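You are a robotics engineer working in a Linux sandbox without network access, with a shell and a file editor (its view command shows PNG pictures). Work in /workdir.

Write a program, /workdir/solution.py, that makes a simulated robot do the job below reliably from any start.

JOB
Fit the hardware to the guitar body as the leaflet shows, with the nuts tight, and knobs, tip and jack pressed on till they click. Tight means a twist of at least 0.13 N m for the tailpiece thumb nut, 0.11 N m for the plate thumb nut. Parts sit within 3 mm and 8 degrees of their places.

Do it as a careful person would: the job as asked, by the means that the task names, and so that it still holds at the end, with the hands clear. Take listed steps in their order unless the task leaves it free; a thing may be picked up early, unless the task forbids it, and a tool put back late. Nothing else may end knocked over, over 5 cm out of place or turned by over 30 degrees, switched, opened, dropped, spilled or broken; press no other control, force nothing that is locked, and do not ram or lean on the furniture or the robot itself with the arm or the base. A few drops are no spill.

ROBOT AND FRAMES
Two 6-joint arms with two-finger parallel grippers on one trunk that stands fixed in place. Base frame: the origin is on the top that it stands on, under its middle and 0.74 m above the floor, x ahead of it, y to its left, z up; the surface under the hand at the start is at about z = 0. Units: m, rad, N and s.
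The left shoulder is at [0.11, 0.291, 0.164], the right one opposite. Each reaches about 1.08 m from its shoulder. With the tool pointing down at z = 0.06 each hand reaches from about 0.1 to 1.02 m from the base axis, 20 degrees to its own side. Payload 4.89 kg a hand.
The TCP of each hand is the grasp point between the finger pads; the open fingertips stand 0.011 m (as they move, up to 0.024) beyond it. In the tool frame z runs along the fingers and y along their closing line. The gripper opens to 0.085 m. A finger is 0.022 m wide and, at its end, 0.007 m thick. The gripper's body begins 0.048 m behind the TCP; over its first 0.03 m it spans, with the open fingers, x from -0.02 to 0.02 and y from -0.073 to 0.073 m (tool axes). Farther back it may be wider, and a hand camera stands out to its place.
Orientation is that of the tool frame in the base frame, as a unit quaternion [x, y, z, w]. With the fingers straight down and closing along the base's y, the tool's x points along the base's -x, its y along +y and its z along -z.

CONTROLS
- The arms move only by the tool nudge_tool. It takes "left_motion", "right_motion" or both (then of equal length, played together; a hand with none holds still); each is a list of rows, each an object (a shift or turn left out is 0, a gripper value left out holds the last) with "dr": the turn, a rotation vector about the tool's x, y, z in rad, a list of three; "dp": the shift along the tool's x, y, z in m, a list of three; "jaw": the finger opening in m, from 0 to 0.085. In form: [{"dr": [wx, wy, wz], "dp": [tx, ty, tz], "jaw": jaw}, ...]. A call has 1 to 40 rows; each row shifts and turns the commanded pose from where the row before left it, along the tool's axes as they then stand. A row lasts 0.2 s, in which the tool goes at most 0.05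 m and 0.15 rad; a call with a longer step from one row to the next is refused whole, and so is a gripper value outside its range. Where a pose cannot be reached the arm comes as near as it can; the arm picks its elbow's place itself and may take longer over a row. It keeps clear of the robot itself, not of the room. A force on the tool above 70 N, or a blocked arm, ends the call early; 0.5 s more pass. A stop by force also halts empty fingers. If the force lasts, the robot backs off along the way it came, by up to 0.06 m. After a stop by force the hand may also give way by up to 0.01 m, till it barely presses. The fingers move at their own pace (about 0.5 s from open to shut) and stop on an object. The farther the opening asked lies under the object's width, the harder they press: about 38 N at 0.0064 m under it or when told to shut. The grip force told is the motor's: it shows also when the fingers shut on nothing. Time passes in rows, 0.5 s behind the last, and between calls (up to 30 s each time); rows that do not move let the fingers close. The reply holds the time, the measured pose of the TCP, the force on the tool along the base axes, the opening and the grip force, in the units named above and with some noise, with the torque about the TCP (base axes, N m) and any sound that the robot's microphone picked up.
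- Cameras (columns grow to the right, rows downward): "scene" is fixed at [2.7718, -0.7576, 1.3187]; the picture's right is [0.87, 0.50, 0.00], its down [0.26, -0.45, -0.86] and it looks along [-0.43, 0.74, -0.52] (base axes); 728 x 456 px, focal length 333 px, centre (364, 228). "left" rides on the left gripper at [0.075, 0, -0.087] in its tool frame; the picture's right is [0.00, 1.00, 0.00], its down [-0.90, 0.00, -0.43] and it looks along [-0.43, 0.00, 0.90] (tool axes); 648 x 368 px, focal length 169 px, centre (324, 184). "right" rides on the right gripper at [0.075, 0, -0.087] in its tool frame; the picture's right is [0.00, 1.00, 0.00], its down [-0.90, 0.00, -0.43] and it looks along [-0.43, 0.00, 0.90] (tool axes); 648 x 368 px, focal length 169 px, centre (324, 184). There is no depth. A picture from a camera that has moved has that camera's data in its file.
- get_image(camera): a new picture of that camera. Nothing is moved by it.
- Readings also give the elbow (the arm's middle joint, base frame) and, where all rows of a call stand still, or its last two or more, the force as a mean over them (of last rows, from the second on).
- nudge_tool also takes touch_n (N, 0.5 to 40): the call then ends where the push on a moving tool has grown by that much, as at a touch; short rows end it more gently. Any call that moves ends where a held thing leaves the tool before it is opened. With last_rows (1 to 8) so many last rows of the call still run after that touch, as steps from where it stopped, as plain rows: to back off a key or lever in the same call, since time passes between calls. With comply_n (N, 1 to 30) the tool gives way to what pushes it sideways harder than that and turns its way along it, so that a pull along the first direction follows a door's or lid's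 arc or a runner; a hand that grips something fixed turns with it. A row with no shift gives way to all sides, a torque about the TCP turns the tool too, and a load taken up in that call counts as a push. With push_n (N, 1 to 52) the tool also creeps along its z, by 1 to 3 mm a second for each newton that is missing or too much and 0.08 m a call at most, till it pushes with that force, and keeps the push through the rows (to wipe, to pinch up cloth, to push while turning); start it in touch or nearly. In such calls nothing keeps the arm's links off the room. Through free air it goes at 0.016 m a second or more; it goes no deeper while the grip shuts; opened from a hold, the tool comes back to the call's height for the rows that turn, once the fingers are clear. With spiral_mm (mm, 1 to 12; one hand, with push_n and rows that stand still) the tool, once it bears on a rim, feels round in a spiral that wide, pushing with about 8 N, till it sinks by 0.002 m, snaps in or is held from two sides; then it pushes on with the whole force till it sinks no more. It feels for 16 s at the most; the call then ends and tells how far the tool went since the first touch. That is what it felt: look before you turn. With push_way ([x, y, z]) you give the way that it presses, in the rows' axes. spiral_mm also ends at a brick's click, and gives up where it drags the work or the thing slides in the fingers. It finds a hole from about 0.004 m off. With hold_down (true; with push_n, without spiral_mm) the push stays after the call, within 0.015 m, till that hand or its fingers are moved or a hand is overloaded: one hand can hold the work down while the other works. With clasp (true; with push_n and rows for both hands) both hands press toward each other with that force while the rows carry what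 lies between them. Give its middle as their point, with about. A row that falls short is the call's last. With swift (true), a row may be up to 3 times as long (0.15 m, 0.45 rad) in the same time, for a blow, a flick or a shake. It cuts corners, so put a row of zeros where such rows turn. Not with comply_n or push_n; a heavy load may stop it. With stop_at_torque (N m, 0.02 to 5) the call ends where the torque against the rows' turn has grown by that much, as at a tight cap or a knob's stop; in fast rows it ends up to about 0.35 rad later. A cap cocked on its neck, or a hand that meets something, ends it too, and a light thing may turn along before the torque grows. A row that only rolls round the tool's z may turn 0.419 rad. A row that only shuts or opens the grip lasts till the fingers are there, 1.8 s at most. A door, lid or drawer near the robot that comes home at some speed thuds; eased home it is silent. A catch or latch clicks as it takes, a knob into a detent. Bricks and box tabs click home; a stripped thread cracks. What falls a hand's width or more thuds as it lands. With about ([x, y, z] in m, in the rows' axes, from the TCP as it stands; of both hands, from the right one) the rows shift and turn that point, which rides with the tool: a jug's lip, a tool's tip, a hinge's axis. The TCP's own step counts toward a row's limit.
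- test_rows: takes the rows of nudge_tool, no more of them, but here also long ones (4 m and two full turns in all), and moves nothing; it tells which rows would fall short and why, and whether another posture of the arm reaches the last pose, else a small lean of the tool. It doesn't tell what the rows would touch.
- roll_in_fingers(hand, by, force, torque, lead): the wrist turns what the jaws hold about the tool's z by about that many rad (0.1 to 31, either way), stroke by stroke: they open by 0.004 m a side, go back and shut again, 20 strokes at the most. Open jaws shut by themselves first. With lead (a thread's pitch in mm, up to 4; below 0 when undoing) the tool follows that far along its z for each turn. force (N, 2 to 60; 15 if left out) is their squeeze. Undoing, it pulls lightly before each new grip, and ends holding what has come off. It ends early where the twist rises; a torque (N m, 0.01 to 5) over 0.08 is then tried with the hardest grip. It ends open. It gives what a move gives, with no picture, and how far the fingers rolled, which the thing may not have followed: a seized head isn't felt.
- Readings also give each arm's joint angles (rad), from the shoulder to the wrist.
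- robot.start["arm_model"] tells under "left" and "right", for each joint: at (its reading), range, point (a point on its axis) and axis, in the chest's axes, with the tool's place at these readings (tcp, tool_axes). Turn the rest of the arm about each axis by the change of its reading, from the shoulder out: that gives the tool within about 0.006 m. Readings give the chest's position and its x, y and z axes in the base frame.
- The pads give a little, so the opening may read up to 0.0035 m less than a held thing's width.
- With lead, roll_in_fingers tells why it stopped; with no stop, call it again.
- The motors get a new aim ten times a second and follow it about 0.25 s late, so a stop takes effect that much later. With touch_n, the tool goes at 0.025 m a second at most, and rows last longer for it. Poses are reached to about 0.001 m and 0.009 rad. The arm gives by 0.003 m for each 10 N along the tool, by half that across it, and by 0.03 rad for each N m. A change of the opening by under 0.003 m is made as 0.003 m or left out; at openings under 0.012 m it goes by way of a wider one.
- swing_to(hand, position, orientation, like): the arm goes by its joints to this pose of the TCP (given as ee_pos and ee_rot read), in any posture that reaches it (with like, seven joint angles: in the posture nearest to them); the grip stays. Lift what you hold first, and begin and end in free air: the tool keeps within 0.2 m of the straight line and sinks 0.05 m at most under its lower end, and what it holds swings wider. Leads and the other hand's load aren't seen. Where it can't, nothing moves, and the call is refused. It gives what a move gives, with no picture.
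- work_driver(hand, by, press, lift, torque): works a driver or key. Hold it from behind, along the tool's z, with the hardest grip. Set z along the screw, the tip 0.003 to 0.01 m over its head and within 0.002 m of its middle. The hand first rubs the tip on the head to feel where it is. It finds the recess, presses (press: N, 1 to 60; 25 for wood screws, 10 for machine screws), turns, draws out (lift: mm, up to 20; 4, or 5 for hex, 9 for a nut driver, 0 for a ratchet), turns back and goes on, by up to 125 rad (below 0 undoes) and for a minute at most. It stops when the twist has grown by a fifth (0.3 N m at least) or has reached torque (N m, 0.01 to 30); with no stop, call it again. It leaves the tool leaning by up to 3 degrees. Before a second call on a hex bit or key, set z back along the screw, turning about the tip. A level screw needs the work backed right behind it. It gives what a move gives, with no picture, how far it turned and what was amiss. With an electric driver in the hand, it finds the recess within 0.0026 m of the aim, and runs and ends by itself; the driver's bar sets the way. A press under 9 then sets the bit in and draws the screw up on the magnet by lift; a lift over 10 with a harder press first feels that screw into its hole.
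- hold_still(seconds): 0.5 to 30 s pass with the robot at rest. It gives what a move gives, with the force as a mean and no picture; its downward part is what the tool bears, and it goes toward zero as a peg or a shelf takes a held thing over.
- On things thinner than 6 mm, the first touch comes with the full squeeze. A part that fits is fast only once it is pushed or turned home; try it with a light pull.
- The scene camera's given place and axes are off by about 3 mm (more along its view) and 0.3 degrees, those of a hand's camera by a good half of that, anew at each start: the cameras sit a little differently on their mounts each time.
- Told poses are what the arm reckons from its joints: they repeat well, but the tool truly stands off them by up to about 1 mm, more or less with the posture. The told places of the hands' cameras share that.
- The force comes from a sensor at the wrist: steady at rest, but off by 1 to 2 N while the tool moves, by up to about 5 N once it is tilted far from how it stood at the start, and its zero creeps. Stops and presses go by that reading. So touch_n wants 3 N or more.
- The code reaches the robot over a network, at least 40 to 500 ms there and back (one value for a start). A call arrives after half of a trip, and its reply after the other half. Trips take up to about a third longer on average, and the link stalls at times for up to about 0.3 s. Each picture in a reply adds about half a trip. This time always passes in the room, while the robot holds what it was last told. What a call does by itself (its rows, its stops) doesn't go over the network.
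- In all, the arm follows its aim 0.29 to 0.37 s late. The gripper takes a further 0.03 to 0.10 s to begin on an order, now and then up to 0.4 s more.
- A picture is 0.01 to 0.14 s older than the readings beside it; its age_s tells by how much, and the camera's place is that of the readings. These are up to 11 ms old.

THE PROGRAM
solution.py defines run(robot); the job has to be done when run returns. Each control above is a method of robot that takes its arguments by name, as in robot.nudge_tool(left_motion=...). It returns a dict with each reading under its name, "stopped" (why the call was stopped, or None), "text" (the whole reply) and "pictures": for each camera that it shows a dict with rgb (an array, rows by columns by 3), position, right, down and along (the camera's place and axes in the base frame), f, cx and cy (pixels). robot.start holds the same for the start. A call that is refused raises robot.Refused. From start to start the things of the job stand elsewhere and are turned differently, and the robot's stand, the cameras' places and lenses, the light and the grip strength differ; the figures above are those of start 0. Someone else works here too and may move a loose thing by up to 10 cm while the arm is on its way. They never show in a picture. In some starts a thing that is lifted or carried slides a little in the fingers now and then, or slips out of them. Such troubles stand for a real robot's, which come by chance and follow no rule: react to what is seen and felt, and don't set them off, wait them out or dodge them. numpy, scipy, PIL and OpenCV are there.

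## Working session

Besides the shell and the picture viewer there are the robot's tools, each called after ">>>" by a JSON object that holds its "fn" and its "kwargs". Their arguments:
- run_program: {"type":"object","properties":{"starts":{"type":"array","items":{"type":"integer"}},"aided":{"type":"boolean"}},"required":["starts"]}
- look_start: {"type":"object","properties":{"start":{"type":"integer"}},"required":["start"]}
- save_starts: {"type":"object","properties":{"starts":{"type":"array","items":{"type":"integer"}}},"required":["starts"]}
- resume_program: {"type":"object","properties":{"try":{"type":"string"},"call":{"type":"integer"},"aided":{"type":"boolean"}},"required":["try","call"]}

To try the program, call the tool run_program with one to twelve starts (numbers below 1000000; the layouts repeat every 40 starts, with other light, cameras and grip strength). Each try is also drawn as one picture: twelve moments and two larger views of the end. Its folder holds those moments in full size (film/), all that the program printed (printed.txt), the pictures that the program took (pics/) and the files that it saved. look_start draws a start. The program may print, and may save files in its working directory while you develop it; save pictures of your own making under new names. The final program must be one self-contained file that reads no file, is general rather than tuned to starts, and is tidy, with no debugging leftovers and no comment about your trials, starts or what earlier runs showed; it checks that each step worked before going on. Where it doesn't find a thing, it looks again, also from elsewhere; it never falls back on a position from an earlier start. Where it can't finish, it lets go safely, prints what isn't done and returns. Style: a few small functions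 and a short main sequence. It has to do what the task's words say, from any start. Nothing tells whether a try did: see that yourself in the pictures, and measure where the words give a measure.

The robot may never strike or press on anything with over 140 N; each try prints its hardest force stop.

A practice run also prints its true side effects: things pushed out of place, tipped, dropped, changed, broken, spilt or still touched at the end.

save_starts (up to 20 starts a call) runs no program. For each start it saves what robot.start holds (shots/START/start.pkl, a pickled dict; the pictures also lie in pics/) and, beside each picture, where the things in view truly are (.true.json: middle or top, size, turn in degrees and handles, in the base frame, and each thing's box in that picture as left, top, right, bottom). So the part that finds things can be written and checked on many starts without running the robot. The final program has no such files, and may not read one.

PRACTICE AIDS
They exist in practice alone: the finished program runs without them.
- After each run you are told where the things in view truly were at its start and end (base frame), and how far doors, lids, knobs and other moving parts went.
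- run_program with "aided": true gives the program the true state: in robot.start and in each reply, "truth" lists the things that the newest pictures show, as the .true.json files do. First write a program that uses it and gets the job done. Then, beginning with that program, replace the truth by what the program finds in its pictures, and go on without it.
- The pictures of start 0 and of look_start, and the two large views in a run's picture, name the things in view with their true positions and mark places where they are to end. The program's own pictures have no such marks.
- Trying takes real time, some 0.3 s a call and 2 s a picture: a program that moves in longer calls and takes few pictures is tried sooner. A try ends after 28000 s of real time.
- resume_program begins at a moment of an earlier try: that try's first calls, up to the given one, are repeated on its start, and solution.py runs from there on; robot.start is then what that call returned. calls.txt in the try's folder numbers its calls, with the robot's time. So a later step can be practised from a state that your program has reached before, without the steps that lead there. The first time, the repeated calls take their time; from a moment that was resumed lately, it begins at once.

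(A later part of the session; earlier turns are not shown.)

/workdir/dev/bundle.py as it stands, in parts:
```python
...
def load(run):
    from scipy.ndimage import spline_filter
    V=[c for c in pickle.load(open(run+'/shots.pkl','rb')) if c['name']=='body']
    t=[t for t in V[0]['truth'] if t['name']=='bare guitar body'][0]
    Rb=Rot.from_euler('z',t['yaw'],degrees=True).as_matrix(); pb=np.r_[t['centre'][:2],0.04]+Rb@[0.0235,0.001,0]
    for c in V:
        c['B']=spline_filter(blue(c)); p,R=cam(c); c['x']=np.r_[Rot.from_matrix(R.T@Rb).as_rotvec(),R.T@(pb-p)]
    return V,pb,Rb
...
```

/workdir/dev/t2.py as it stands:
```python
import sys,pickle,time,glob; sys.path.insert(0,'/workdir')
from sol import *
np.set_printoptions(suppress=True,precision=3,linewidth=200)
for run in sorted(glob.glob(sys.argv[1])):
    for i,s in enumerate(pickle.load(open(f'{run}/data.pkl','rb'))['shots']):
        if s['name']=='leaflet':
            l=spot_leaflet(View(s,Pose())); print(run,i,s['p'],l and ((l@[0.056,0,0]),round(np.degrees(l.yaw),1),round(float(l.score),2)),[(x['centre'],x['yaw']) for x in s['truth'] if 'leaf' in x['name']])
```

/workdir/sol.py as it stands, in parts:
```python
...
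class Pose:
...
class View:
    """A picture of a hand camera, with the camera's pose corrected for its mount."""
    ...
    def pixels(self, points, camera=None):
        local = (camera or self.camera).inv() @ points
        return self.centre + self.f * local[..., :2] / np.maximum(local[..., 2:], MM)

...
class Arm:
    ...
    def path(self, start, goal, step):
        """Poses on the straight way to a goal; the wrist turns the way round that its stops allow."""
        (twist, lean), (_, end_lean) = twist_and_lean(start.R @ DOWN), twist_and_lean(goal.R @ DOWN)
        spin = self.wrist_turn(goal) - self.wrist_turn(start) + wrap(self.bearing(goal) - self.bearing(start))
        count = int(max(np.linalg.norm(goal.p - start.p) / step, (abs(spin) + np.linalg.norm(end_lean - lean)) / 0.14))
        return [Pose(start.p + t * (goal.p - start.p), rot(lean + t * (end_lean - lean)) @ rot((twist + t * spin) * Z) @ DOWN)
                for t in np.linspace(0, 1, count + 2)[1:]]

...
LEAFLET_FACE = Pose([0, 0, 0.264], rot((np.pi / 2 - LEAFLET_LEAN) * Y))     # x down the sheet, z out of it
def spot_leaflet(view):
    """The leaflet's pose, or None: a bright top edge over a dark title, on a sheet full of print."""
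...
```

>>> {"fn": "run_program", "kwargs": {"starts": [40,41,50,51,14,34,45,31,23,38,25,33], "aided": true}}

```text
start 40: the program ran to its end; ended at 220 s after 147 calls; force stops 0; side effects: none; picture: runs/015_start40/film.png
truly, at the start (base frame, m): bare guitar body middle [0.562, 0.27, 0.034], turned 90.0 degrees; cream pickup middle [0.733, -0.029, 0.023], turned 180.0 degrees; pickup ring middle [0.535, -0.037, 0.013], turned 179.0 degrees; black pickup middle [0.623, -0.038, 0.023], turned 179.0 degrees; pickup ring middle [0.449, -0.035, 0.013], turned 179.0 degrees; guitar bridge middle [0.718, -0.131, 0.016], turned -102.0 degrees; tailpiece middle [0.529, -0.118, 0.016], turned -84.0 degrees; control plate middle [0.57, 0.558, 0.024], turned -180.0 degrees; bridge collar middle [0.689, 0.65, 0.013], turned -84.0 degrees; bridge collar middle [0.723, 0.697, 0.013], turned -172.0 degrees; tailpiece thumb nut middle [0.704, 0.591, 0.015], turned 14.0 degrees; tailpiece thumb nut middle [0.725, 0.633, 0.015], turned 3.0 degrees; barrel jack middle [0.444, 0.713, 0.02], turned 175.0 degrees; plate thumb nut middle [0.597, 0.622, 0.014], turned 90.0 degrees; plate thumb nut middle [0.563, 0.696, 0.014], turned -145.0 degrees; guitar knob middle [0.558, 0.607, 0.018], turned 62.0 degrees
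truly, at the end (base frame, m): bare guitar body middle [0.562, 0.27, 0.034], turned 90.0 degrees; cream pickup middle [0.733, -0.029, 0.023], turned 180.0 degrees; pickup ring middle [0.535, -0.037, 0.013], turned 179.0 degrees; black pickup middle [0.623, -0.038, 0.023], turned 179.0 degrees; pickup ring middle [0.449, -0.035, 0.013], turned 179.0 degrees; guitar bridge middle [0.718, -0.131, 0.016], turned -102.0 degrees; tailpiece middle [0.529, -0.118, 0.016], turned -84.0 degrees; control plate middle [0.625, 0.551, 0.024], turned 180.0 degrees; bridge collar middle [0.723, 0.697, 0.013], turned -172.0 degrees; tailpiece thumb nut middle [0.704, 0.591, 0.015], turned 14.0 degrees; tailpiece thumb nut middle [0.725, 0.633, 0.015], turned 3.0 degrees; barrel jack middle [0.444, 0.713, 0.02], turned 175.0 degrees; plate thumb nut middle [0.597, 0.622, 0.014], turned 90.0 degrees; plate thumb nut middle [0.563, 0.696, 0.014], turned -145.0 degrees; guitar knob middle [0.558, 0.607, 0.018], turned 62.0 degrees; guitar knob middle [0.641, 0.64, 0.018], turned 75.0 degrees

start 41: the program ran to its end; ended at 235 s after 146 calls; force stops 0; side effects: none; picture: runs/015_start41/film.png
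truly, at the start (base frame, m): bare guitar body middle [0.602, 0.179, 0.034], turned 91.0 degrees; cream pickup middle [0.72, -0.282, 0.021], turned 166.0 degrees; pickup ring middle [0.583, -0.143, 0.013], turned -179.0 degrees; black pickup middle [0.67, -0.121, 0.023], turned 20.0 degrees; pickup ring middle [0.497, -0.145, 0.013], turned -179.0 degrees; guitar bridge middle [0.785, -0.26, 0.016], turned 19.0 degrees; tailpiece middle [0.529, -0.218, 0.016], turned 91.0 degrees; control plate middle [0.62, 0.458, 0.024], turned 180.0 degrees; tailpiece thumb nut middle [0.766, 0.481, 0.015], turned 28.0 degrees; tailpiece thumb nut middle [0.7, 0.58, 0.015], turned 90.0 degrees; guitar knob middle [0.594, 0.522, 0.018], turned 90.0 degrees; guitar knob middle [0.598, 0.564, 0.018], turned -168.0 degrees; guitar knob middle [0.541, 0.522, 0.018], turned 90.0 degrees; green parts board middle [0.62, -0.178, 0.005], turned 91.0 degrees; orange jack plug middle [0.364, 0.546, 0.016], turned 0.0 degrees; blue jack plug middle [0.324, 0.546, 0.016], turned 178.0 degrees
truly, at the end (base frame, m): bare guitar body middle [0.602, 0.179, 0.034], turned 91.0 degrees; cream pickup middle [0.72, -0.282, 0.021], turned 166.0 degrees; pickup ring middle [0.583, -0.143, 0.013], turned -179.0 degrees; black pickup middle [0.67, -0.121, 0.023], turned 20.0 degrees; pickup ring middle [0.497, -0.145, 0.013], turned -179.0 degrees; guitar bridge middle [0.785, -0.26, 0.016], turned 19.0 degrees; tailpiece middle [0.529, -0.218, 0.016], turned 91.0 degrees; control plate middle [0.62, 0.458, 0.024], turned 180.0 degrees; tailpiece thumb nut middle [0.7, 0.58, 0.015], turned 90.0 degrees; barrel jack middle [0.647, 0.658, 0.011], turned 38.0 degrees; plate thumb nut middle [0.706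, 0.527, 0.014], turned -41.0 degrees; plate thumb nut middle [0.647, 0.58, 0.014], turned 90.0 degrees; guitar knob middle [0.594, 0.522, 0.018], turned 90.0 degrees; guitar knob middle [0.598, 0.564, 0.018], turned -168.0 degrees; guitar knob middle [0.541, 0.522, 0.018], turned 90.0 degrees; switch tip middle [0.541, 0.58, 0.018], turned 90.0 degrees

start 50: the program crashed; ended at 8 s after 4 calls; force stops 0; side effects: none; picture: runs/015_start50/film.png
truly, at the start (base frame, m): bare guitar body middle [0.628, 0.227, 0.034], turned 91.0 degrees; cream pickup middle [0.445, -0.222, 0.02], turned -180.0 degrees; pickup ring middle [0.584, -0.089, 0.013], turned -180.0 degrees; black pickup middle [0.672, -0.089, 0.023], turned -180.0 degrees; pickup ring middle [0.498, -0.089, 0.013], turned -180.0 degrees; guitar bridge middle [0.726, -0.155, 0.016], turned -93.0 degrees; tailpiece middle [0.55, -0.188, 0.016], turned 90.0 degrees; control plate middle [0.62, 0.508, 0.024], turned -180.0 degrees; orange patch cord middle [0.381, 0.714, 0.012]; green parts board middle [0.62, -0.125, 0.005], turned 90.0 degrees; green band t-shirt middle [0.461, -0.394, 0.046], its own corners (two of the hem, then the upper outer ends) [[0.363, -0.351, 0.002], [0.395, -0.37, 0.001], [0.365, -0.434, 0.03], [0.365, -0.419, 0.004]], the middle of its top edge [0.52, -0.415, 0.079], 13% lying open; teal lead board middle [0.27, 0.675, 0.005], turned 90.0 degrees; patch bay middle [0.56, -0.35, -0.156], turned 90.0 degrees
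truly, at the end (base frame, m): bare guitar body middle [0.628, 0.227, 0.034], turned 91.0 degrees; cream pickup middle [0.445, -0.222, 0.02], turned -180.0 degrees; pickup ring middle [0.584, -0.089, 0.013], turned -180.0 degrees; black pickup middle [0.672, -0.089, 0.023], turned -180.0 degrees; pickup ring middle [0.498, -0.089, 0.013], turned -180.0 degrees; guitar bridge middle [0.726, -0.155, 0.016], turned -93.0 degrees; tailpiece middle [0.55, -0.188, 0.016], turned 90.0 degrees; control plate middle [0.62, 0.508, 0.024], turned -180.0 degrees
Traceback (most recent call last):
  File "solution.py", line 8, in run
    B.clear_start(); S.tag='leaflet'; B.find_leaflet(); S.tag='body'; B.find_body(); S.tag='calib'; S.say('calib',B.calibrate(),B.body.p,B.leaflet.p,B.leaflet.yaw)
    ~~~~~~~~~~~~~^^
  File "/workdir/sol.py", line 452, in clear_start
    arm.elbow_up(REST[arm.side])
    ~~~~~~~~~~~~^^^^^^^^^^^^^^^^
  File "/workdir/sol.py", line 321, in elbow_up
    self.take(self.robot.swing_to(hand=self.side, position=goal.p.tolist(), like=like,
              ~~~~~~~~~~~~~~~~~~~^^^^^^^^^^^^^^^^^^^^^^^^^^^^^^^^^^^^^^^^^^^^^^^^^^^^^
  File "/workdir/devlib.py", line 16, in f
    r=getattr(s.robot,name)(**k); s.n+=1
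Refused: it found no way there; nothing moved

start 51: the program crashed; ended at 7 s after 4 calls; force stops 0; side effects: none; picture: runs/015_start51/film.png
truly, at the start (base frame, m): bare guitar body middle [0.602, 0.225, 0.034], turned 89.0 degrees; cream pickup middle [0.727, -0.203, 0.023], turned -138.0 degrees; pickup ring middle [0.589, -0.1, 0.013], turned -179.0 degrees; black pickup middle [0.677, -0.098, 0.023], turned -179.0 degrees; pickup ring middle [0.436, -0.075, 0.01], turned 75.0 degrees; guitar bridge middle [0.596, -0.222, 0.016], turned -172.0 degrees; tailpiece middle [0.464, -0.203, 0.016], turned 109.0 degrees; control plate middle [0.624, 0.507, 0.024], turned -179.0 degrees; blue patch cord middle [0.307, 0.714, 0.012]; blue jack plug middle [0.324, 0.596, 0.016], turned 178.0 degrees; pink patch cord middle [0.233, 0.714, 0.012]; teal lead board middle [0.27, 0.675, 0.005], turned 90.0 degrees; orange jack plug middle [0.364, 0.596, 0.016], turned 0.0 degrees; green parts board middle [0.625, -0.135, 0.005], turned 91.0 degrees; green band t-shirt middle [0.461, -0.394, 0.046], its own corners (two of the hem, then the upper outer ends) [[0.363, -0.351, 0.002], [0.395, -0.37, 0.001], [0.365, -0.434, 0.03], [0.365, -0.419, 0.004]], the middle of its top edge [0.52, -0.415, 0.079], 13% lying open; yellow patch cord middle [0.159, 0.714, 0.012]
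truly, at the end (base frame, m): bare guitar body middle [0.602, 0.225, 0.034], turned 89.0 degrees; cream pickup middle [0.727, -0.203, 0.023], turned -138.0 degrees; pickup ring middle [0.589, -0.1, 0.013], turned -179.0 degrees; black pickup middle [0.677, -0.098, 0.023], turned -179.0 degrees; pickup ring middle [0.436, -0.075, 0.01], turned 75.0 degrees; guitar bridge middle [0.596, -0.222, 0.016], turned -172.0 degrees; tailpiece middle [0.464, -0.203, 0.016], turned 109.0 degrees; control plate middle [0.624, 0.507, 0.024], turned -179.0 degrees; blue jack plug middle [0.324, 0.596, 0.016], turned 178.0 degrees; blue patch cord middle [0.307, 0.714, 0.012]; pink patch cord middle [0.233, 0.714, 0.012]; teal lead board middle [0.27, 0.675, 0.005], turned 90.0 degrees; orange jack plug middle [0.364, 0.596, 0.016], turned 0.0 degrees; orange jack plug middle [0.398, 0.596, 0.016], turned 1.0 degrees; yellow patch cord middle [0.159, 0.714, 0.012]
Traceback (most recent call last):
  File "solution.py", line 8, in run
    B.clear_start(); S.tag='leaflet'; B.find_leaflet(); S.tag='body'; B.find_body(); S.tag='calib'; S.say('calib',B.calibrate(),B.body.p,B.leaflet.p,B.leaflet.yaw)
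    ~~~~~~~~~~~~~^^
  File "/workdir/sol.py", line 452, in clear_start
    arm.elbow_up(REST[arm.side])
    ~~~~~~~~~~~~^^^^^^^^^^^^^^^^
  File "/workdir/sol.py", line 321, in elbow_up
    self.take(self.robot.swing_to(hand=self.side, position=goal.p.tolist(), like=like,
              ~~~~~~~~~~~~~~~~~~~^^^^^^^^^^^^^^^^^^^^^^^^^^^^^^^^^^^^^^^^^^^^^^^^^^^^^
  File "/workdir/devlib.py", line 16, in f
    r=getattr(s.robot,name)(**k); s.n+=1
Refused: it found no way there; nothing moved

start 14: the program crashed; ended at 9 s after 4 calls; force stops 0; side effects: none; picture: runs/015_start14/film.png
truly, at the start (base frame, m): bare guitar body middle [0.609, 0.267, 0.034], turned 90.0 degrees; cream pickup middle [0.749, -0.055, 0.023], turned 177.0 degrees; pickup ring middle [0.583, -0.047, 0.013], turned 177.0 degrees; black pickup middle [0.671, -0.051, 0.023], turned 177.0 degrees; pickup ring middle [0.498, -0.042, 0.013], turned 177.0 degrees; guitar bridge middle [0.719, -0.127, 0.016], turned -93.0 degrees; tailpiece middle [0.584, -0.157, 0.016], turned -42.0 degrees; control plate middle [0.605, 0.557, 0.024], turned -162.0 degrees; switch tip middle [0.542, 0.677, 0.018], turned 92.0 degrees; orange patch cord middle [0.381, 0.764, 0.012]; blue patch cord middle [0.307, 0.764, 0.012]; green band t-shirt middle [0.461, -0.344, 0.046], its own corners (two of the hem, then the upper outer ends) [[0.363, -0.301, 0.002], [0.395, -0.32, 0.001], [0.365, -0.384, 0.03], [0.365, -0.369, 0.004]], the middle of its top edge [0.52, -0.365, 0.079], 13% lying open; teal lead board middle [0.27, 0.725, 0.005], turned 90.0 degrees; yellow patch cord middle [0.159, 0.764, 0.012]; green parts board middle [0.618, -0.084, 0.005], turned 87.0 degrees; patch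 bay middle [0.56, -0.3, -0.156], turned 90.0 degrees
truly, at the end (base frame, m): bare guitar body middle [0.609, 0.267, 0.034], turned 90.0 degrees; cream pickup middle [0.749, -0.055, 0.023], turned 177.0 degrees; pickup ring middle [0.583, -0.047, 0.013], turned 177.0 degrees; black pickup middle [0.671, -0.051, 0.023], turned 177.0 degrees; pickup ring middle [0.498, -0.042, 0.013], turned 177.0 degrees; guitar bridge middle [0.719, -0.127, 0.016], turned -93.0 degrees; tailpiece middle [0.584, -0.157, 0.016], turned -42.0 degrees; control plate middle [0.605, 0.557, 0.024], turned -162.0 degrees; switch tip middle [0.542, 0.677, 0.018], turned 92.0 degrees; orange patch cord middle [0.381, 0.764, 0.012]; blue patch cord middle [0.307, 0.764, 0.012]
Traceback (most recent call last):
  File "solution.py", line 8, in run
    B.clear_start(); S.tag='leaflet'; B.find_leaflet(); S.tag='body'; B.find_body(); S.tag='calib'; S.say('calib',B.calibrate(),B.body.p,B.leaflet.p,B.leaflet.yaw)
    ~~~~~~~~~~~~~^^
  File "/workdir/sol.py", line 452, in clear_start
    arm.elbow_up(REST[arm.side])
    ~~~~~~~~~~~~^^^^^^^^^^^^^^^^
  File "/workdir/sol.py", line 321, in elbow_up
    self.take(self.robot.swing_to(hand=self.side, position=goal.p.tolist(), like=like,
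              ~~~~~~~~~~~~~~~~~~~^^^^^^^^^^^^^^^^^^^^^^^^^^^^^^^^^^^^^^^^^^^^^^^^^^^^^
  File "/workdir/devlib.py", line 16, in f
    r=getattr(s.robot,name)(**k); s.n+=1
Refused: it found no way there; nothing moved

start 34: the program crashed; ended at 7 s after 4 calls; force stops 0; side effects: none; picture: runs/015_start34/film.png
truly, at the start (base frame, m): bare guitar body middle [0.553, 0.27, 0.034], turned 91.0 degrees; cream pickup middle [0.716, -0.07, 0.023], turned 87.0 degrees; pickup ring middle [0.53, -0.038, 0.013], turned 179.0 degrees; black pickup middle [0.618, -0.039, 0.023], turned 179.0 degrees; pickup ring middle [0.378, -0.029, 0.01], turned -107.0 degrees; guitar bridge middle [0.708, -0.141, 0.016], turned 74.0 degrees; tailpiece middle [0.469, -0.159, 0.016], turned -122.0 degrees; control plate middle [0.586, 0.562, 0.024], turned -176.0 degrees; barrel jack middle [0.421, 0.642, 0.02], turned -150.0 degrees; guitar knob middle [0.563, 0.661, 0.018], turned -67.0 degrees; guitar knob middle [0.658, 0.636, 0.018], turned -3.0 degrees; guitar knob middle [0.526, 0.624, 0.018], turned 166.0 degrees; yellow patch cord middle [0.109, 0.764, 0.012]; green band t-shirt middle [0.411, -0.344, 0.046], its own corners (two of the hem, then the upper outer ends) [[0.313, -0.301, 0.002], [0.345, -0.32, 0.001], [0.315, -0.384, 0.03], [0.315, -0.369, 0.004]], the middle of its top edge [0.47, -0.365, 0.079], 13% lying open; blue patch cord middle [0.257, 0.764, 0.012]; green parts board middle [0.566, -0.074, 0.005], turned 89.0 degrees
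truly, at the end (base frame, m): bare guitar body middle [0.553, 0.27, 0.034], turned 91.0 degrees; cream pickup middle [0.716, -0.07, 0.023], turned 87.0 degrees; pickup ring middle [0.53, -0.038, 0.013], turned 179.0 degrees; black pickup middle [0.618, -0.039, 0.023], turned 179.0 degrees; pickup ring middle [0.378, -0.029, 0.01], turned -107.0 degrees; guitar bridge middle [0.708, -0.141, 0.016], turned 74.0 degrees; tailpiece middle [0.469, -0.159, 0.016], turned -122.0 degrees; control plate middle [0.586, 0.562, 0.024], turned -176.0 degrees; barrel jack middle [0.421, 0.642, 0.02], turned -150.0 degrees; guitar knob middle [0.563, 0.661, 0.018], turned -67.0 degrees; guitar knob middle [0.658, 0.636, 0.018], turned -3.0 degrees; guitar knob middle [0.526, 0.624, 0.018], turned 166.0 degrees; yellow patch cord middle [0.109, 0.764, 0.012]; blue patch cord middle [0.257, 0.764, 0.012]; teal lead board middle [0.22, 0.725, 0.005], turned 90.0 degrees; pink jack plug middle [0.2, 0.646, 0.016], turned 178.0 degrees
Traceback (most recent call last):
  File "solution.py", line 8, in run
    B.clear_start(); S.tag='leaflet'; B.find_leaflet(); S.tag='body'; B.find_body(); S.tag='calib'; S.say('calib',B.calibrate(),B.body.p,B.leaflet.p,B.leaflet.yaw)
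    ~~~~~~~~~~~~~^^
  File "/workdir/sol.py", line 452, in clear_start
    arm.elbow_up(REST[arm.side])
    ~~~~~~~~~~~~^^^^^^^^^^^^^^^^
  File "/workdir/sol.py", line 321, in elbow_up
    self.take(self.robot.swing_to(hand=self.side, position=goal.p.tolist(), like=like,
              ~~~~~~~~~~~~~~~~~~~^^^^^^^^^^^^^^^^^^^^^^^^^^^^^^^^^^^^^^^^^^^^^^^^^^^^^
  File "/workdir/devlib.py", line 16, in f
    r=getattr(s.robot,name)(**k); s.n+=1
Refused: it found no way there; nothing moved

start 45: the program ran to its end; ended at 139 s after 70 calls; force stops 0; side effects: none; picture: runs/015_start45/film.png
truly, at the start (base frame, m): bare guitar body middle [0.568, 0.32, 0.034], turned 90.0 degrees; cream pickup middle [0.71, 0.044, 0.023], turned -100.0 degrees; pickup ring middle [0.546, 0.021, 0.013], turned 26.0 degrees; black pickup middle [0.622, 0.011, 0.023], turned 180.0 degrees; pickup ring middle [0.408, 0.021, 0.013], turned 11.0 degrees; guitar bridge middle [0.743, -0.137, 0.007], turned -59.0 degrees; tailpiece middle [0.407, -0.097, 0.016], turned -147.0 degrees; control plate middle [0.57, 0.608, 0.024], turned 180.0 degrees; bridge collar middle [0.64, 0.681, 0.013], turned 158.0 degrees; bridge collar middle [0.724, 0.748, 0.013], turned -162.0 degrees; tailpiece thumb nut middle [0.587, 0.706, 0.015], turned 165.0 degrees; tailpiece thumb nut middle [0.696, 0.608, 0.015], turned 52.0 degrees; barrel jack middle [0.612, 0.822, 0.009], turned -54.0 degrees; plate thumb nut middle [0.597, 0.672, 0.014], turned 90.0 degrees; plate thumb nut middle [0.526, 0.679, 0.014], turned 62.0 degrees; guitar knob middle [0.668, 0.745, 0.018], turned 94.0 degrees
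truly, at the end (base frame, m): bare guitar body middle [0.568, 0.32, 0.034], turned 90.0 degrees; cream pickup middle [0.71, 0.044, 0.023], turned -100.0 degrees; pickup ring middle [0.546, 0.021, 0.013], turned 26.0 degrees; black pickup middle [0.622, 0.011, 0.023], turned 180.0 degrees; pickup ring middle [0.408, 0.021, 0.013], turned 11.0 degrees; guitar bridge middle [0.743, -0.137, 0.007], turned -59.0 degrees; tailpiece middle [0.407, -0.097, 0.016], turned -147.0 degrees; control plate middle [0.57, 0.608, 0.024], turned 180.0 degrees; bridge collar middle [0.64, 0.681, 0.013], turned 158.0 degrees; bridge collar middle [0.724, 0.748, 0.013], turned -162.0 degrees; tailpiece thumb nut middle [0.587, 0.706, 0.015], turned 165.0 degrees; tailpiece thumb nut middle [0.696, 0.608, 0.015], turned 52.0 degrees; barrel jack middle [0.612, 0.822, 0.009], turned -54.0 degrees; plate thumb nut middle [0.597, 0.672, 0.014], turned 90.0 degrees; plate thumb nut middle [0.526, 0.679, 0.014], turned 62.0 degrees; guitar knob middle [0.668, 0.745, 0.018], turned 94.0 degrees
TROUBLE the leaflet could not be slid

start 31: the program ran to its end; ended at 253 s after 167 calls; force stops 0; side effects: none; picture: runs/015_start31/film.png
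truly, at the start (base frame, m): bare guitar body middle [0.618, 0.17, 0.034], turned 90.0 degrees; cream pickup middle [0.784, -0.169, 0.023], turned -90.0 degrees; pickup ring middle [0.584, -0.139, 0.013], turned -180.0 degrees; black pickup middle [0.672, -0.091, 0.023], turned -88.0 degrees; pickup ring middle [0.446, -0.126, 0.011], turned -169.0 degrees; guitar bridge middle [0.727, -0.25, 0.016], turned 131.0 degrees; tailpiece middle [0.646, -0.248, 0.016], turned 0.0 degrees; control plate middle [0.62, 0.458, 0.024], turned -180.0 degrees; tailpiece thumb nut middle [0.688, 0.503, 0.015], turned -144.0 degrees; tailpiece thumb nut middle [0.714, 0.544, 0.015], turned -96.0 degrees; barrel jack middle [0.785, 0.367, 0.01], turned -130.0 degrees; plate thumb nut middle [0.635, 0.535, 0.014], turned 151.0 degrees; plate thumb nut middle [0.647, 0.58, 0.014], turned 90.0 degrees; guitar knob middle [0.775, 0.568, 0.018], turned -75.0 degrees; guitar knob middle [0.585, 0.596, 0.018], turned 168.0 degrees; guitar knob middle [0.736, 0.473, 0.018], turned 49.0 degrees
truly, at the end (base frame, m): bare guitar body middle [0.618, 0.17, 0.034], turned 90.0 degrees; cream pickup middle [0.784, -0.169, 0.023], turned -90.0 degrees; pickup ring middle [0.584, -0.139, 0.013], turned -180.0 degrees; black pickup middle [0.672, -0.091, 0.023], turned -88.0 degrees; pickup ring middle [0.446, -0.126, 0.011], turned -169.0 degrees; guitar bridge middle [0.727, -0.25, 0.016], turned 131.0 degrees; tailpiece middle [0.646, -0.248, 0.016], turned 0.0 degrees; control plate middle [0.62, 0.458, 0.024], turned -180.0 degrees; plate thumb nut middle [0.635, 0.535, 0.014], turned 151.0 degrees; plate thumb nut middle [0.647, 0.58, 0.014], turned 90.0 degrees; guitar knob middle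 [0.585, 0.596, 0.018], turned 168.0 degrees; guitar leaflet middle [0.287, 0.167, 0.133], turned 95.0 degrees; green band t-shirt middle [0.461, -0.444, 0.046], its own corners (two of the hem, then the upper outer ends) [[0.363, -0.401, 0.002], [0.395, -0.42, 0.001], [0.365, -0.484, 0.03], [0.365, -0.469, 0.004]], the middle of its top edge [0.52, -0.465, 0.079], 13% lying open
TROUBLE the leaflet could not be slid

start 23: the program ran to its end; ended at 246 s after 154 calls; force stops 0; side effects: hardware leaflet is still touched; picture: runs/015_start23/film.png
truly, at the start (base frame, m): bare guitar body middle [0.579, 0.276, 0.034], turned 90.0 degrees; cream pickup middle [0.719, -0.064, 0.023], turned -74.0 degrees; pickup ring middle [0.533, -0.04, 0.013], turned 180.0 degrees; black pickup middle [0.621, -0.04, 0.023], turned 180.0 degrees; pickup ring middle [0.315, -0.02, 0.004], turned -21.0 degrees; guitar bridge middle [0.594, -0.168, 0.016], turned 172.0 degrees; tailpiece middle [0.498, -0.139, 0.016], turned 90.0 degrees; control plate middle [0.57, 0.558, 0.024], turned 180.0 degrees; bridge collar middle [0.641, 0.682, 0.013], turned -47.0 degrees; bridge collar middle [0.692, 0.688, 0.013], turned 9.0 degrees; tailpiece thumb nut middle [0.636, 0.625, 0.015], turned -166.0 degrees; tailpiece thumb nut middle [0.694, 0.58, 0.015], turned -178.0 degrees; barrel jack middle [0.449, 0.689, 0.02], turned -4.0 degrees; plate thumb nut middle [0.597, 0.622, 0.014], turned 90.0 degrees; plate thumb nut middle [0.597, 0.68, 0.014], turned 90.0 degrees; guitar knob middle [0.544, 0.622, 0.018], turned 90.0 degrees
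truly, at the end (base frame, m): bare guitar body middle [0.579, 0.276, 0.034], turned 90.0 degrees; cream pickup middle [0.719, -0.064, 0.023], turned -74.0 degrees; pickup ring middle [0.533, -0.04, 0.013], turned 180.0 degrees; black pickup middle [0.621, -0.04, 0.023], turned 180.0 degrees; pickup ring middle [0.289, -0.266, 0.004], turned -12.0 degrees; guitar bridge middle [0.594, -0.168, 0.016], turned 172.0 degrees; tailpiece middle [0.498, -0.139, 0.016], turned 90.0 degrees; control plate middle [0.57, 0.558, 0.024], turned 180.0 degrees; barrel jack middle [0.449, 0.689, 0.02], turned -4.0 degrees; plate thumb nut middle [0.597, 0.68, 0.014], turned 90.0 degrees; guitar knob middle [0.544, 0.622, 0.018], turned 90.0 degrees; guitar knob middle [0.556, 0.704, 0.018], turned -52.0 degrees; guitar knob middle [0.507, 0.613, 0.018], turned -59.0 degrees; orange jack plug middle [0.348, 0.646, 0.016], turned 1.0 degrees; orange jack plug middle [0.314, 0.646, 0.016], turned 0.0 degrees; blue jack plug middle [0.274, 0.646, 0.016], turned 178.0 degrees

start 38: the program ran to its end; ended at 150 s after 70 calls; force stops 0; side effects: none; picture: runs/015_start38/film.png
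truly, at the start (base frame, m): bare guitar body middle [0.617, 0.327, 0.034], turned 91.0 degrees; cream pickup middle [0.778, -0.037, 0.023], turned 25.0 degrees; pickup ring middle [0.584, 0.011, 0.013], turned -180.0 degrees; black pickup middle [0.672, 0.011, 0.023], turned 180.0 degrees; pickup ring middle [0.328, 0.06, 0.004], turned -45.0 degrees; guitar bridge middle [0.676, -0.105, 0.016], turned 140.0 degrees; tailpiece middle [0.55, -0.088, 0.016], turned 90.0 degrees; control plate middle [0.62, 0.608, 0.024], turned 180.0 degrees; tailpiece thumb nut middle [0.556, 0.748, 0.015], turned 131.0 degrees; barrel jack middle [0.664, 0.792, 0.009], turned -173.0 degrees; plate thumb nut middle [0.634, 0.672, 0.014], turned 139.0 degrees; plate thumb nut middle [0.595, 0.721, 0.014], turned -90.0 degrees; guitar knob middle [0.579, 0.684, 0.018], turned -75.0 degrees; guitar knob middle [0.742, 0.664, 0.018], turned 145.0 degrees; guitar knob middle [0.541, 0.672, 0.018], turned 90.0 degrees; green band t-shirt middle [0.461, -0.294, 0.046], its own corners (two of the hem, then the upper outer ends) [[0.363, -0.251, 0.002], [0.395, -0.27, 0.001], [0.365, -0.334, 0.03], [0.365, -0.319, 0.004]], the middle of its top edge [0.52, -0.315, 0.079], 13% lying open
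truly, at the end (base frame, m): bare guitar body middle [0.617, 0.327, 0.034], turned 91.0 degrees; cream pickup middle [0.778, -0.037, 0.023], turned 25.0 degrees; pickup ring middle [0.584, 0.011, 0.013], turned -180.0 degrees; black pickup middle [0.672, 0.011, 0.023], turned 180.0 degrees; guitar bridge middle [0.676, -0.105, 0.016], turned 140.0 degrees; tailpiece middle [0.55, -0.088, 0.016], turned 90.0 degrees; control plate middle [0.62, 0.608, 0.024], turned 180.0 degrees; bridge collar middle [0.759, 0.752, 0.013], turned 61.0 degrees; tailpiece thumb nut middle [0.778, 0.713, 0.015], turned -41.0 degrees; tailpiece thumb nut middle [0.556, 0.748, 0.015], turned 131.0 degrees; barrel jack middle [0.664, 0.792, 0.009], turned -173.0 degrees; plate thumb nut middle [0.634, 0.672, 0.014], turned 139.0 degrees; plate thumb nut middle [0.595, 0.721, 0.014], turned -90.0 degrees; guitar knob middle [0.579, 0.684, 0.018], turned -75.0 degrees; guitar knob middle [0.541, 0.672, 0.018], turned 90.0 degrees; guitar leaflet middle [0.273, 0.018, 0.133], turned 94.0 degrees
TROUBLE the leaflet could not be slid

start 25: the program ran to its end; ended at 138 s after 70 calls; force stops 0; side effects: none; picture: runs/015_start25/film.png
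truly, at the start (base frame, m): bare guitar body middle [0.571, 0.326, 0.034], turned 92.0 degrees; cream pickup middle [0.739, -0.068, 0.022], turned 36.0 degrees; pickup ring middle [0.534, -0.008, 0.013], turned 179.0 degrees; black pickup middle [0.622, -0.009, 0.023], turned 179.0 degrees; pickup ring middle [0.393, 0.006, 0.011], turned -101.0 degrees; guitar bridge middle [0.4, -0.125, 0.016], turned 86.0 degrees; tailpiece middle [0.411, -0.079, 0.016], turned 86.0 degrees; control plate middle [0.57, 0.608, 0.024], turned 180.0 degrees; tailpiece thumb nut middle [0.635, 0.665, 0.015], turned 178.0 degrees; barrel jack middle [0.723, 0.602, 0.02], turned -150.0 degrees; guitar knob middle [0.669, 0.673, 0.018], turned -163.0 degrees; guitar knob middle [0.491, 0.672, 0.018], turned 90.0 degrees; switch tip middle [0.496, 0.706, 0.015], turned -108.0 degrees; guitar leaflet middle [0.267, 0.319, 0.133], turned 91.0 degrees; orange jack plug middle [0.348, 0.696, 0.016], turned 1.0 degrees; orange jack plug middle [0.314, 0.696, 0.016], turned 0.0 degrees
truly, at the end (base frame, m): bare guitar body middle [0.571, 0.326, 0.034], turned 92.0 degrees; cream pickup middle [0.739, -0.068, 0.022], turned 36.0 degrees; pickup ring middle [0.534, -0.008, 0.013], turned 179.0 degrees; black pickup middle [0.622, -0.009, 0.023], turned 179.0 degrees; pickup ring middle [0.392, -0.019, 0.01], turned -1.0 degrees; guitar bridge middle [0.398, -0.13, 0.015], turned 142.0 degrees; tailpiece middle [0.415, -0.081, 0.016], turned 118.0 degrees; control plate middle [0.57, 0.608, 0.024], turned 180.0 degrees; tailpiece thumb nut middle [0.635, 0.665, 0.015], turned 178.0 degrees; tailpiece thumb nut middle [0.65, 0.73, 0.015], turned 90.0 degrees; barrel jack middle [0.723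, 0.602, 0.02], turned -150.0 degrees; plate thumb nut middle [0.59, 0.684, 0.014], turned 64.0 degrees; plate thumb nut middle [0.597, 0.73, 0.014], turned 90.0 degrees; guitar knob middle [0.544, 0.672, 0.018], turned 90.0 degrees; guitar knob middle [0.669, 0.673, 0.018], turned -163.0 degrees; guitar knob middle [0.491, 0.672, 0.018], turned 90.0 degrees
truly, parts that move: brown mailer right outer wall turns from 90 (shut) to 0 (open) degrees: 0 at the start, 0 to 0 on the way, 0 at the end; brown mailer right inner wall turns from 90 (shut) to 0 (open) degrees: 0 at the start, 0 to 0 on the way, 0 at the end; brown mailer front wall turns from 90 (shut) to 0 (open) degrees: 0 at the start, 0 to 0 on the way, 0 at the end; brown mailer left front ear turns from 90 (shut) to 0 (open) degrees: -0 at the start, -0 to -0 on the way, -0 at the end; brown mailer left inner wall turns from 90 (shut) to 0 (open) degrees: 0 at the start, 0 to 0 on the way, 0 at the end
TROUBLE the leaflet could not be slid

start 33: the program ran to its end; ended at 200 s after 146 calls; force stops 0; side effects: none; picture: runs/015_start33/film.png
truly, at the start (base frame, m): bare guitar body middle [0.568, 0.171, 0.034], turned 93.0 degrees; cream pickup middle [0.666, -0.255, 0.023], turned 35.0 degrees; pickup ring middle [0.534, -0.139, 0.013], turned -180.0 degrees; black pickup middle [0.622, -0.139, 0.023], turned 180.0 degrees; pickup ring middle [0.448, -0.139, 0.013], turned 180.0 degrees; guitar bridge middle [0.547, -0.259, 0.016], turned -115.0 degrees; tailpiece middle [0.758, -0.205, 0.009], turned 94.0 degrees; control plate middle [0.57, 0.458, 0.024], turned 180.0 degrees; bridge collar middle [0.698, 0.476, 0.013], turned -83.0 degrees; bridge collar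 middle [0.683, 0.511, 0.013], turned 169.0 degrees; tailpiece thumb nut middle [0.65, 0.522, 0.015], turned 90.0 degrees; tailpiece thumb nut middle [0.646, 0.592, 0.015], turned -108.0 degrees; barrel jack middle [0.532, 0.609, 0.02], turned 16.0 degrees; plate thumb nut middle [0.682, 0.605, 0.014], turned 85.0 degrees; plate thumb nut middle [0.565, 0.565, 0.014], turned -73.0 degrees; guitar knob middle [0.544, 0.522, 0.018], turned 90.0 degrees
truly, at the end (base frame, m): bare guitar body middle [0.568, 0.171, 0.034], turned 93.0 degrees; cream pickup middle [0.666, -0.255, 0.023], turned 35.0 degrees; pickup ring middle [0.534, -0.139, 0.013], turned -180.0 degrees; black pickup middle [0.622, -0.139, 0.023], turned 180.0 degrees; pickup ring middle [0.448, -0.139, 0.013], turned 180.0 degrees; guitar bridge middle [0.547, -0.259, 0.016], turned -115.0 degrees; tailpiece middle [0.758, -0.205, 0.009], turned 94.0 degrees; control plate middle [0.57, 0.458, 0.024], turned 180.0 degrees; tailpiece thumb nut middle [0.65, 0.522, 0.015], turned 90.0 degrees; tailpiece thumb nut middle [0.646, 0.592, 0.015], turned -108.0 degrees; barrel jack middle [0.532, 0.609, 0.02], turned 16.0 degrees; plate thumb nut middle [0.682, 0.605, 0.014], turned 85.0 degrees; plate thumb nut middle [0.565, 0.565, 0.014], turned -73.0 degrees; guitar knob middle [0.544, 0.522, 0.018], turned 90.0 degrees; guitar knob middle [0.528, 0.569, 0.018], turned 33.0 degrees; guitar knob middle [0.491, 0.522, 0.018], turned 90.0 degrees
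truly, parts that move: brown mailer right front ear turns from 90 (shut) to 0 (open) degrees: -0 at the start, -0 to -0 on the way, -0 at the end
```

```bash
cd /workdir; for r in 45 31; do grep -v picture runs/015_start$r/log.txt | cut -c1-230 | tail -13; echo; done; python3 dev/t2.py 'runs/015*[24]5'; python3 dev/t2.py 'runs/015*3[18]'; grep -h "#" runs/015*/log.txt | cut -c1-100
```

```text
57 t110 nudge l [149.  -40.2 309.8] 76.7 [ -6.6 -28.6] f [-0.4 -1.4 -1.4] tq [ 0.16 -0.12  0.13] w60.1 g0   
58 t111 nudge l [184.2 -49.9 249.7] 76.8 [ -6.5 -28.5] f [-0.7 -1.5 -0.7] tq [ 0.16 -0.11  0.14] w60.1 g0   
59 t113 nudge l [184.4 -50.  251.6] 77.3 [ -6.9 -29.1] f [-0.5 -0.2  4.3] tq [ 0.04 -0.21  0.22] w3.1 g28   
60 t115 nudge l [203.6 -95.7 251.3] 84.2 [ -3.  -29.6] f [-0.7 -2.   2.1] tq [-0.01 -0.14  0.12] w2.9 g29   
61 t117 nudge l [203.6 -95.7 251.8] 84.2 [ -3.1 -29.5] f [-1.  -1.4 -0.5] tq [ 0.16 -0.15  0.13] w60.3 g0   
62 t119 nudge l [284.8 -96.4 379.4] 90.2 [0.5 0.5] f [-0.1  0.2  0.2] tq [-0.03 -0.01 -0.01] w60.3 g0   
63 t123 nudge l [420.9  58.3 399.9] 0.0 [ 0.1 17.1] f [0.3 1.1 0.8] tq [-0.14  0.03  0.03] w85.3 g0   
65 t130 nudge l [ 152.5 -138.9  311.6] 83.9 [ -3.4 -29.4] f [-0.3 -1.9 -1.3] tq [ 0.23 -0.13  0.17] w60.3 g0   
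66 t132 nudge l [ 188.8 -142.6  249.8] 84.3 [ -3.  -29.1] f [-0.6 -1.5 -0.8] tq [ 0.17 -0.12  0.15] w60.3 g0   
67 t133 nudge l [ 188.8 -142.7  250.8] 83.9 [ -2.9 -29.6] f [-1.  -1.3  1.8] tq [ 0.24 -0.23 -0.01] w3.1 g28   
68 t135 nudge l [204.4 -94.8 250.9] 84.6 [ -2.5 -29.4] f [-1.2 -1.3  2.1] tq [ 0.37 -0.25  0.18] w2.9 g28   
69 t137 nudge l [204.5 -94.8 251.1] 84.6 [ -2.5 -29.4] f [-0.6 -1.3 -0.6] tq [ 0.15 -0.11  0.13] w60.3 g0   
70 t139 nudge l [285.4 -94.6 379.5] 90.2 [-0.4  0.4] f [-0.6  0.1  0.4] tq [-0.03 -0.08  0.  ] w60.3 g0   

154 t226 nudge l [205.2  69.1 312.1] 95.2 [  2.9 -29.3] f [1.4 0.7 1.3] tq [-0.11  0.27 -0.05] w60.5 g0   
155 t228 nudge l [238.7  73.7 249.9] 94.9 [  2.3 -29.2] f [1.1 0.4 1. ] tq [-0.06  0.21 -0.02] w60.5 g0   
156 t229 nudge l [238.5  73.7 251.6] 94.7 [  2.3 -29.5] f [1.6 2.4 5.4] tq [ 0.01  0.13 -0.22] w3.1 g25   
157 t231 nudge l [249.9  56.2 251.5] 95.3 [  2.6 -29.7] f [0.8 1.5 4.9] tq [0.01 0.15 0.09] w2.8 g25   
158 t233 nudge l [250.1  56.2 251.9] 95.3 [  2.5 -29.6] f [0.5 0.2 1.2] tq [-0.05  0.17 -0.01] w60.1 g0   
159 t235 nudge l [330.5  55.6 379.2] 89.8 [0.4 0.2] f [-0.1 -0.1 -0.4] tq [0.03 0.   0.01] w60.1 g0   
160 t238 nudge l [419.5 182.5 399.2] 0.0 [ 0.  17.2] f [-0.9 -0.8 -1.2] tq [ 0.13 -0.07 -0.01] w85.3 g0   
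162 t245 nudge l [207.4  27.7 311.8] 95.8 [  2.7 -29.5] f [1.7 0.5 0.8] tq [-0.07  0.26 -0.03] w60.1 g0   
163 t247 nudge l [241.3  32.9 249.6] 95.7 [  2.9 -29.3] f [0.9 0.8 1.5] tq [-0.12  0.22 -0.05] w60.1 g0   
164 t248 nudge l [241.1  33.1 250.7] 95.5 [  2.9 -29.6] f [0.6 1.3 3.6] tq [ 0.01  0.06 -0.16] w3.1 g26   
165 t250 nudge l [249.6  56.2 250.7] 95.0 [  2.8 -29.3] f [0.4 0.9 3.7] tq [0.07 0.19 0.15] w2.8 g26   
166 t251 nudge l [249.7  56.2 249.5] 95.1 [  2.8 -29.1] f [1.  0.8 1.4] tq [-0.11  0.23 -0.04] w60.1 g0   
167 t253 nudge l [330.2  56.5 379.8] 89.7 [-0.1  0.2] f [-0.7 -0.1 -0.1] tq [ 0.02 -0.08 -0.01] w60.1 g0   

runs/015_start25 0 [0.4191, 0.1987, 0.3989] (array([0.275, 0.324, 0.   ]), np.float64(-0.5), 1.54) []
runs/015_start25 20 [0.4207, 0.3235, 0.3995] (array([0.275, 0.323, 0.   ]), np.float64(-0.5), 1.47) [([0.274, 0.322, 0.133], 90.0)]
runs/015_start25 21 [0.4217, 0.3212, 0.4012] (array([0.271, 0.003, 0.   ]), np.float64(-0.5), 1.09) []
runs/015_start25 22 [0.4199, 0.0571, 0.4002] (array([ 0.271, -0.028,  0.   ]), np.float64(-0.5), 1.34) []
runs/015_start45 0 [0.4201, 0.1991, 0.3978] (array([0.265, 0.271, 0.   ]), np.float64(-5.5), 1.29) []
runs/015_start45 20 [0.4203, 0.2758, 0.3998] (array([0.276, 0.335, 0.   ]), np.float64(-4.0), 1.19) []
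runs/015_start45 21 [0.4185, 0.2792, 0.4001] (array([ 0.257, -0.002,  0.   ]), np.float64(-5.5), 1.11) []
runs/015_start45 22 [0.4209, 0.0583, 0.3999] (array([ 0.251, -0.038,  0.   ]), np.float64(-6.5), 1.26) []
runs/015_start31 0 [0.4198, 0.1994, 0.3997] (array([0.291, 0.17 , 0.   ]), np.float64(5.0), 1.32) [([0.293, 0.174, 0.133], 94.0)]
runs/015_start31 20 [0.4201, 0.1643, 0.3968] (array([0.295, 0.172, 0.   ]), np.float64(4.0), 1.35) [([0.293, 0.174, 0.133], 94.0)]
runs/015_start31 21 [0.4199, 0.1793, 0.4] (array([ 0.284, -0.006,  0.   ]), np.float64(4.0), 1.3) [([0.286, 0.011, 0.133], 96.0)]
runs/015_start31 22 [0.4202, 0.05, 0.4007] (array([0.285, 0.025, 0.   ]), np.float64(3.5), 1.26) [([0.286, 0.035, 0.133], 95.0)]
runs/015_start31 62 [0.4216, 0.0494, 0.4006] (array([0.285, 0.023, 0.   ]), np.float64(3.5), 1.25) [([0.286, 0.035, 0.133], 95.0)]
runs/015_start31 63 [0.4196, 0.0497, 0.3986] (array([0.286, 0.164, 0.   ]), np.float64(6.0), 1.27) [([0.288, 0.163, 0.133], 95.0)]
runs/015_start31 64 [0.4195, 0.1825, 0.3992] (array([0.285, 0.135, 0.   ]), np.float64(5.0), 1.27) [([0.289, 0.145, 0.133], 95.0)]
runs/015_start38 0 [0.4195, 0.1994, 0.3988] (array([0.279, 0.357, 0.   ]), np.float64(3.5), 1.88) [([0.281, 0.352, 0.133], 93.0)]
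runs/015_start38 20 [0.4199, 0.3546, 0.399] (array([0.281, 0.352, 0.   ]), np.float64(3.5), 1.81) [([0.281, 0.352, 0.133], 93.0)]
runs/015_start38 21 [0.4193, 0.3503, 0.4013] (array([0.278, 0.005, 0.   ]), np.float64(4.0), 1.1) []
runs/015_start38 22 [0.42, 0.0816, 0.4004] (array([ 0.28, -0.05,  0.  ]), np.float64(4.0), 1.46) []
# calib True [0.5794 0.3029 0.0503] [0.223 0.338 0.   ] -0.18325957145940455
# calib True [0.57   0.3502 0.044 ] [0.219 0.324 0.   ] -0.008726646259971648
# calib True [0.6185 0.1935 0.0784] [0.235 0.165 0.   ] 0.08726646259971647
# calib True [0.5664 0.1961 0.044 ] [0.225 0.236 0.   ] -0.017453292519943295
# calib True [0.6164 0.3529 0.0441] [0.223 0.354 0.   ] 0.061086523819801536
# calib True [0.5634 0.2945 0.0436] [0.218 0.214 0.   ] -0.11344640137963144
# calib True [0.6014 0.204  0.0438] [0.259 0.152 0.   ] 0.008726646259971648
# calib True [0.5673 0.3448 0.0432] [0.209 0.276 0.   ] -0.09599310885968812
```

```bash
cd /workdir && cat > dev/t4.py <<'EOF'
import sys,pickle,time; sys.path.insert(0,'/workdir')
from sol import *
ims=[]
for r,i in eval(sys.argv[1]):
    s=pickle.load(open(f'runs/{r}/data.pkl','rb'))['shots'][i]; v=View(s,Pose()); l=spot_leaflet(v)
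    im=cv2.resize(s['rgb'][:200,:,::-1],None,fx=1.3,fy=1.3)
    if l:
        c=v.pixels(l@LEAFLET_FACE@np.array([[0,-.213,0],[0,.213,0],[.303,.213,0],[.303,-.213,0]]))
        cv2.polylines(im,[(c*1.3).round().astype(np.int32)],True,(0,0,255))
    ims.append(im)
cv2.imwrite('dev/v.png',np.vstack([np.hstack(ims[i:i+2]) for i in range(0,len(ims),2)]))
EOF
python3 dev/t4.py "[('015_start45',0),('015_start45',22),('015_start25',22),('015_start38',22),('015_start40',0),('015_start23',0)]"
```

```text
(no output)
```

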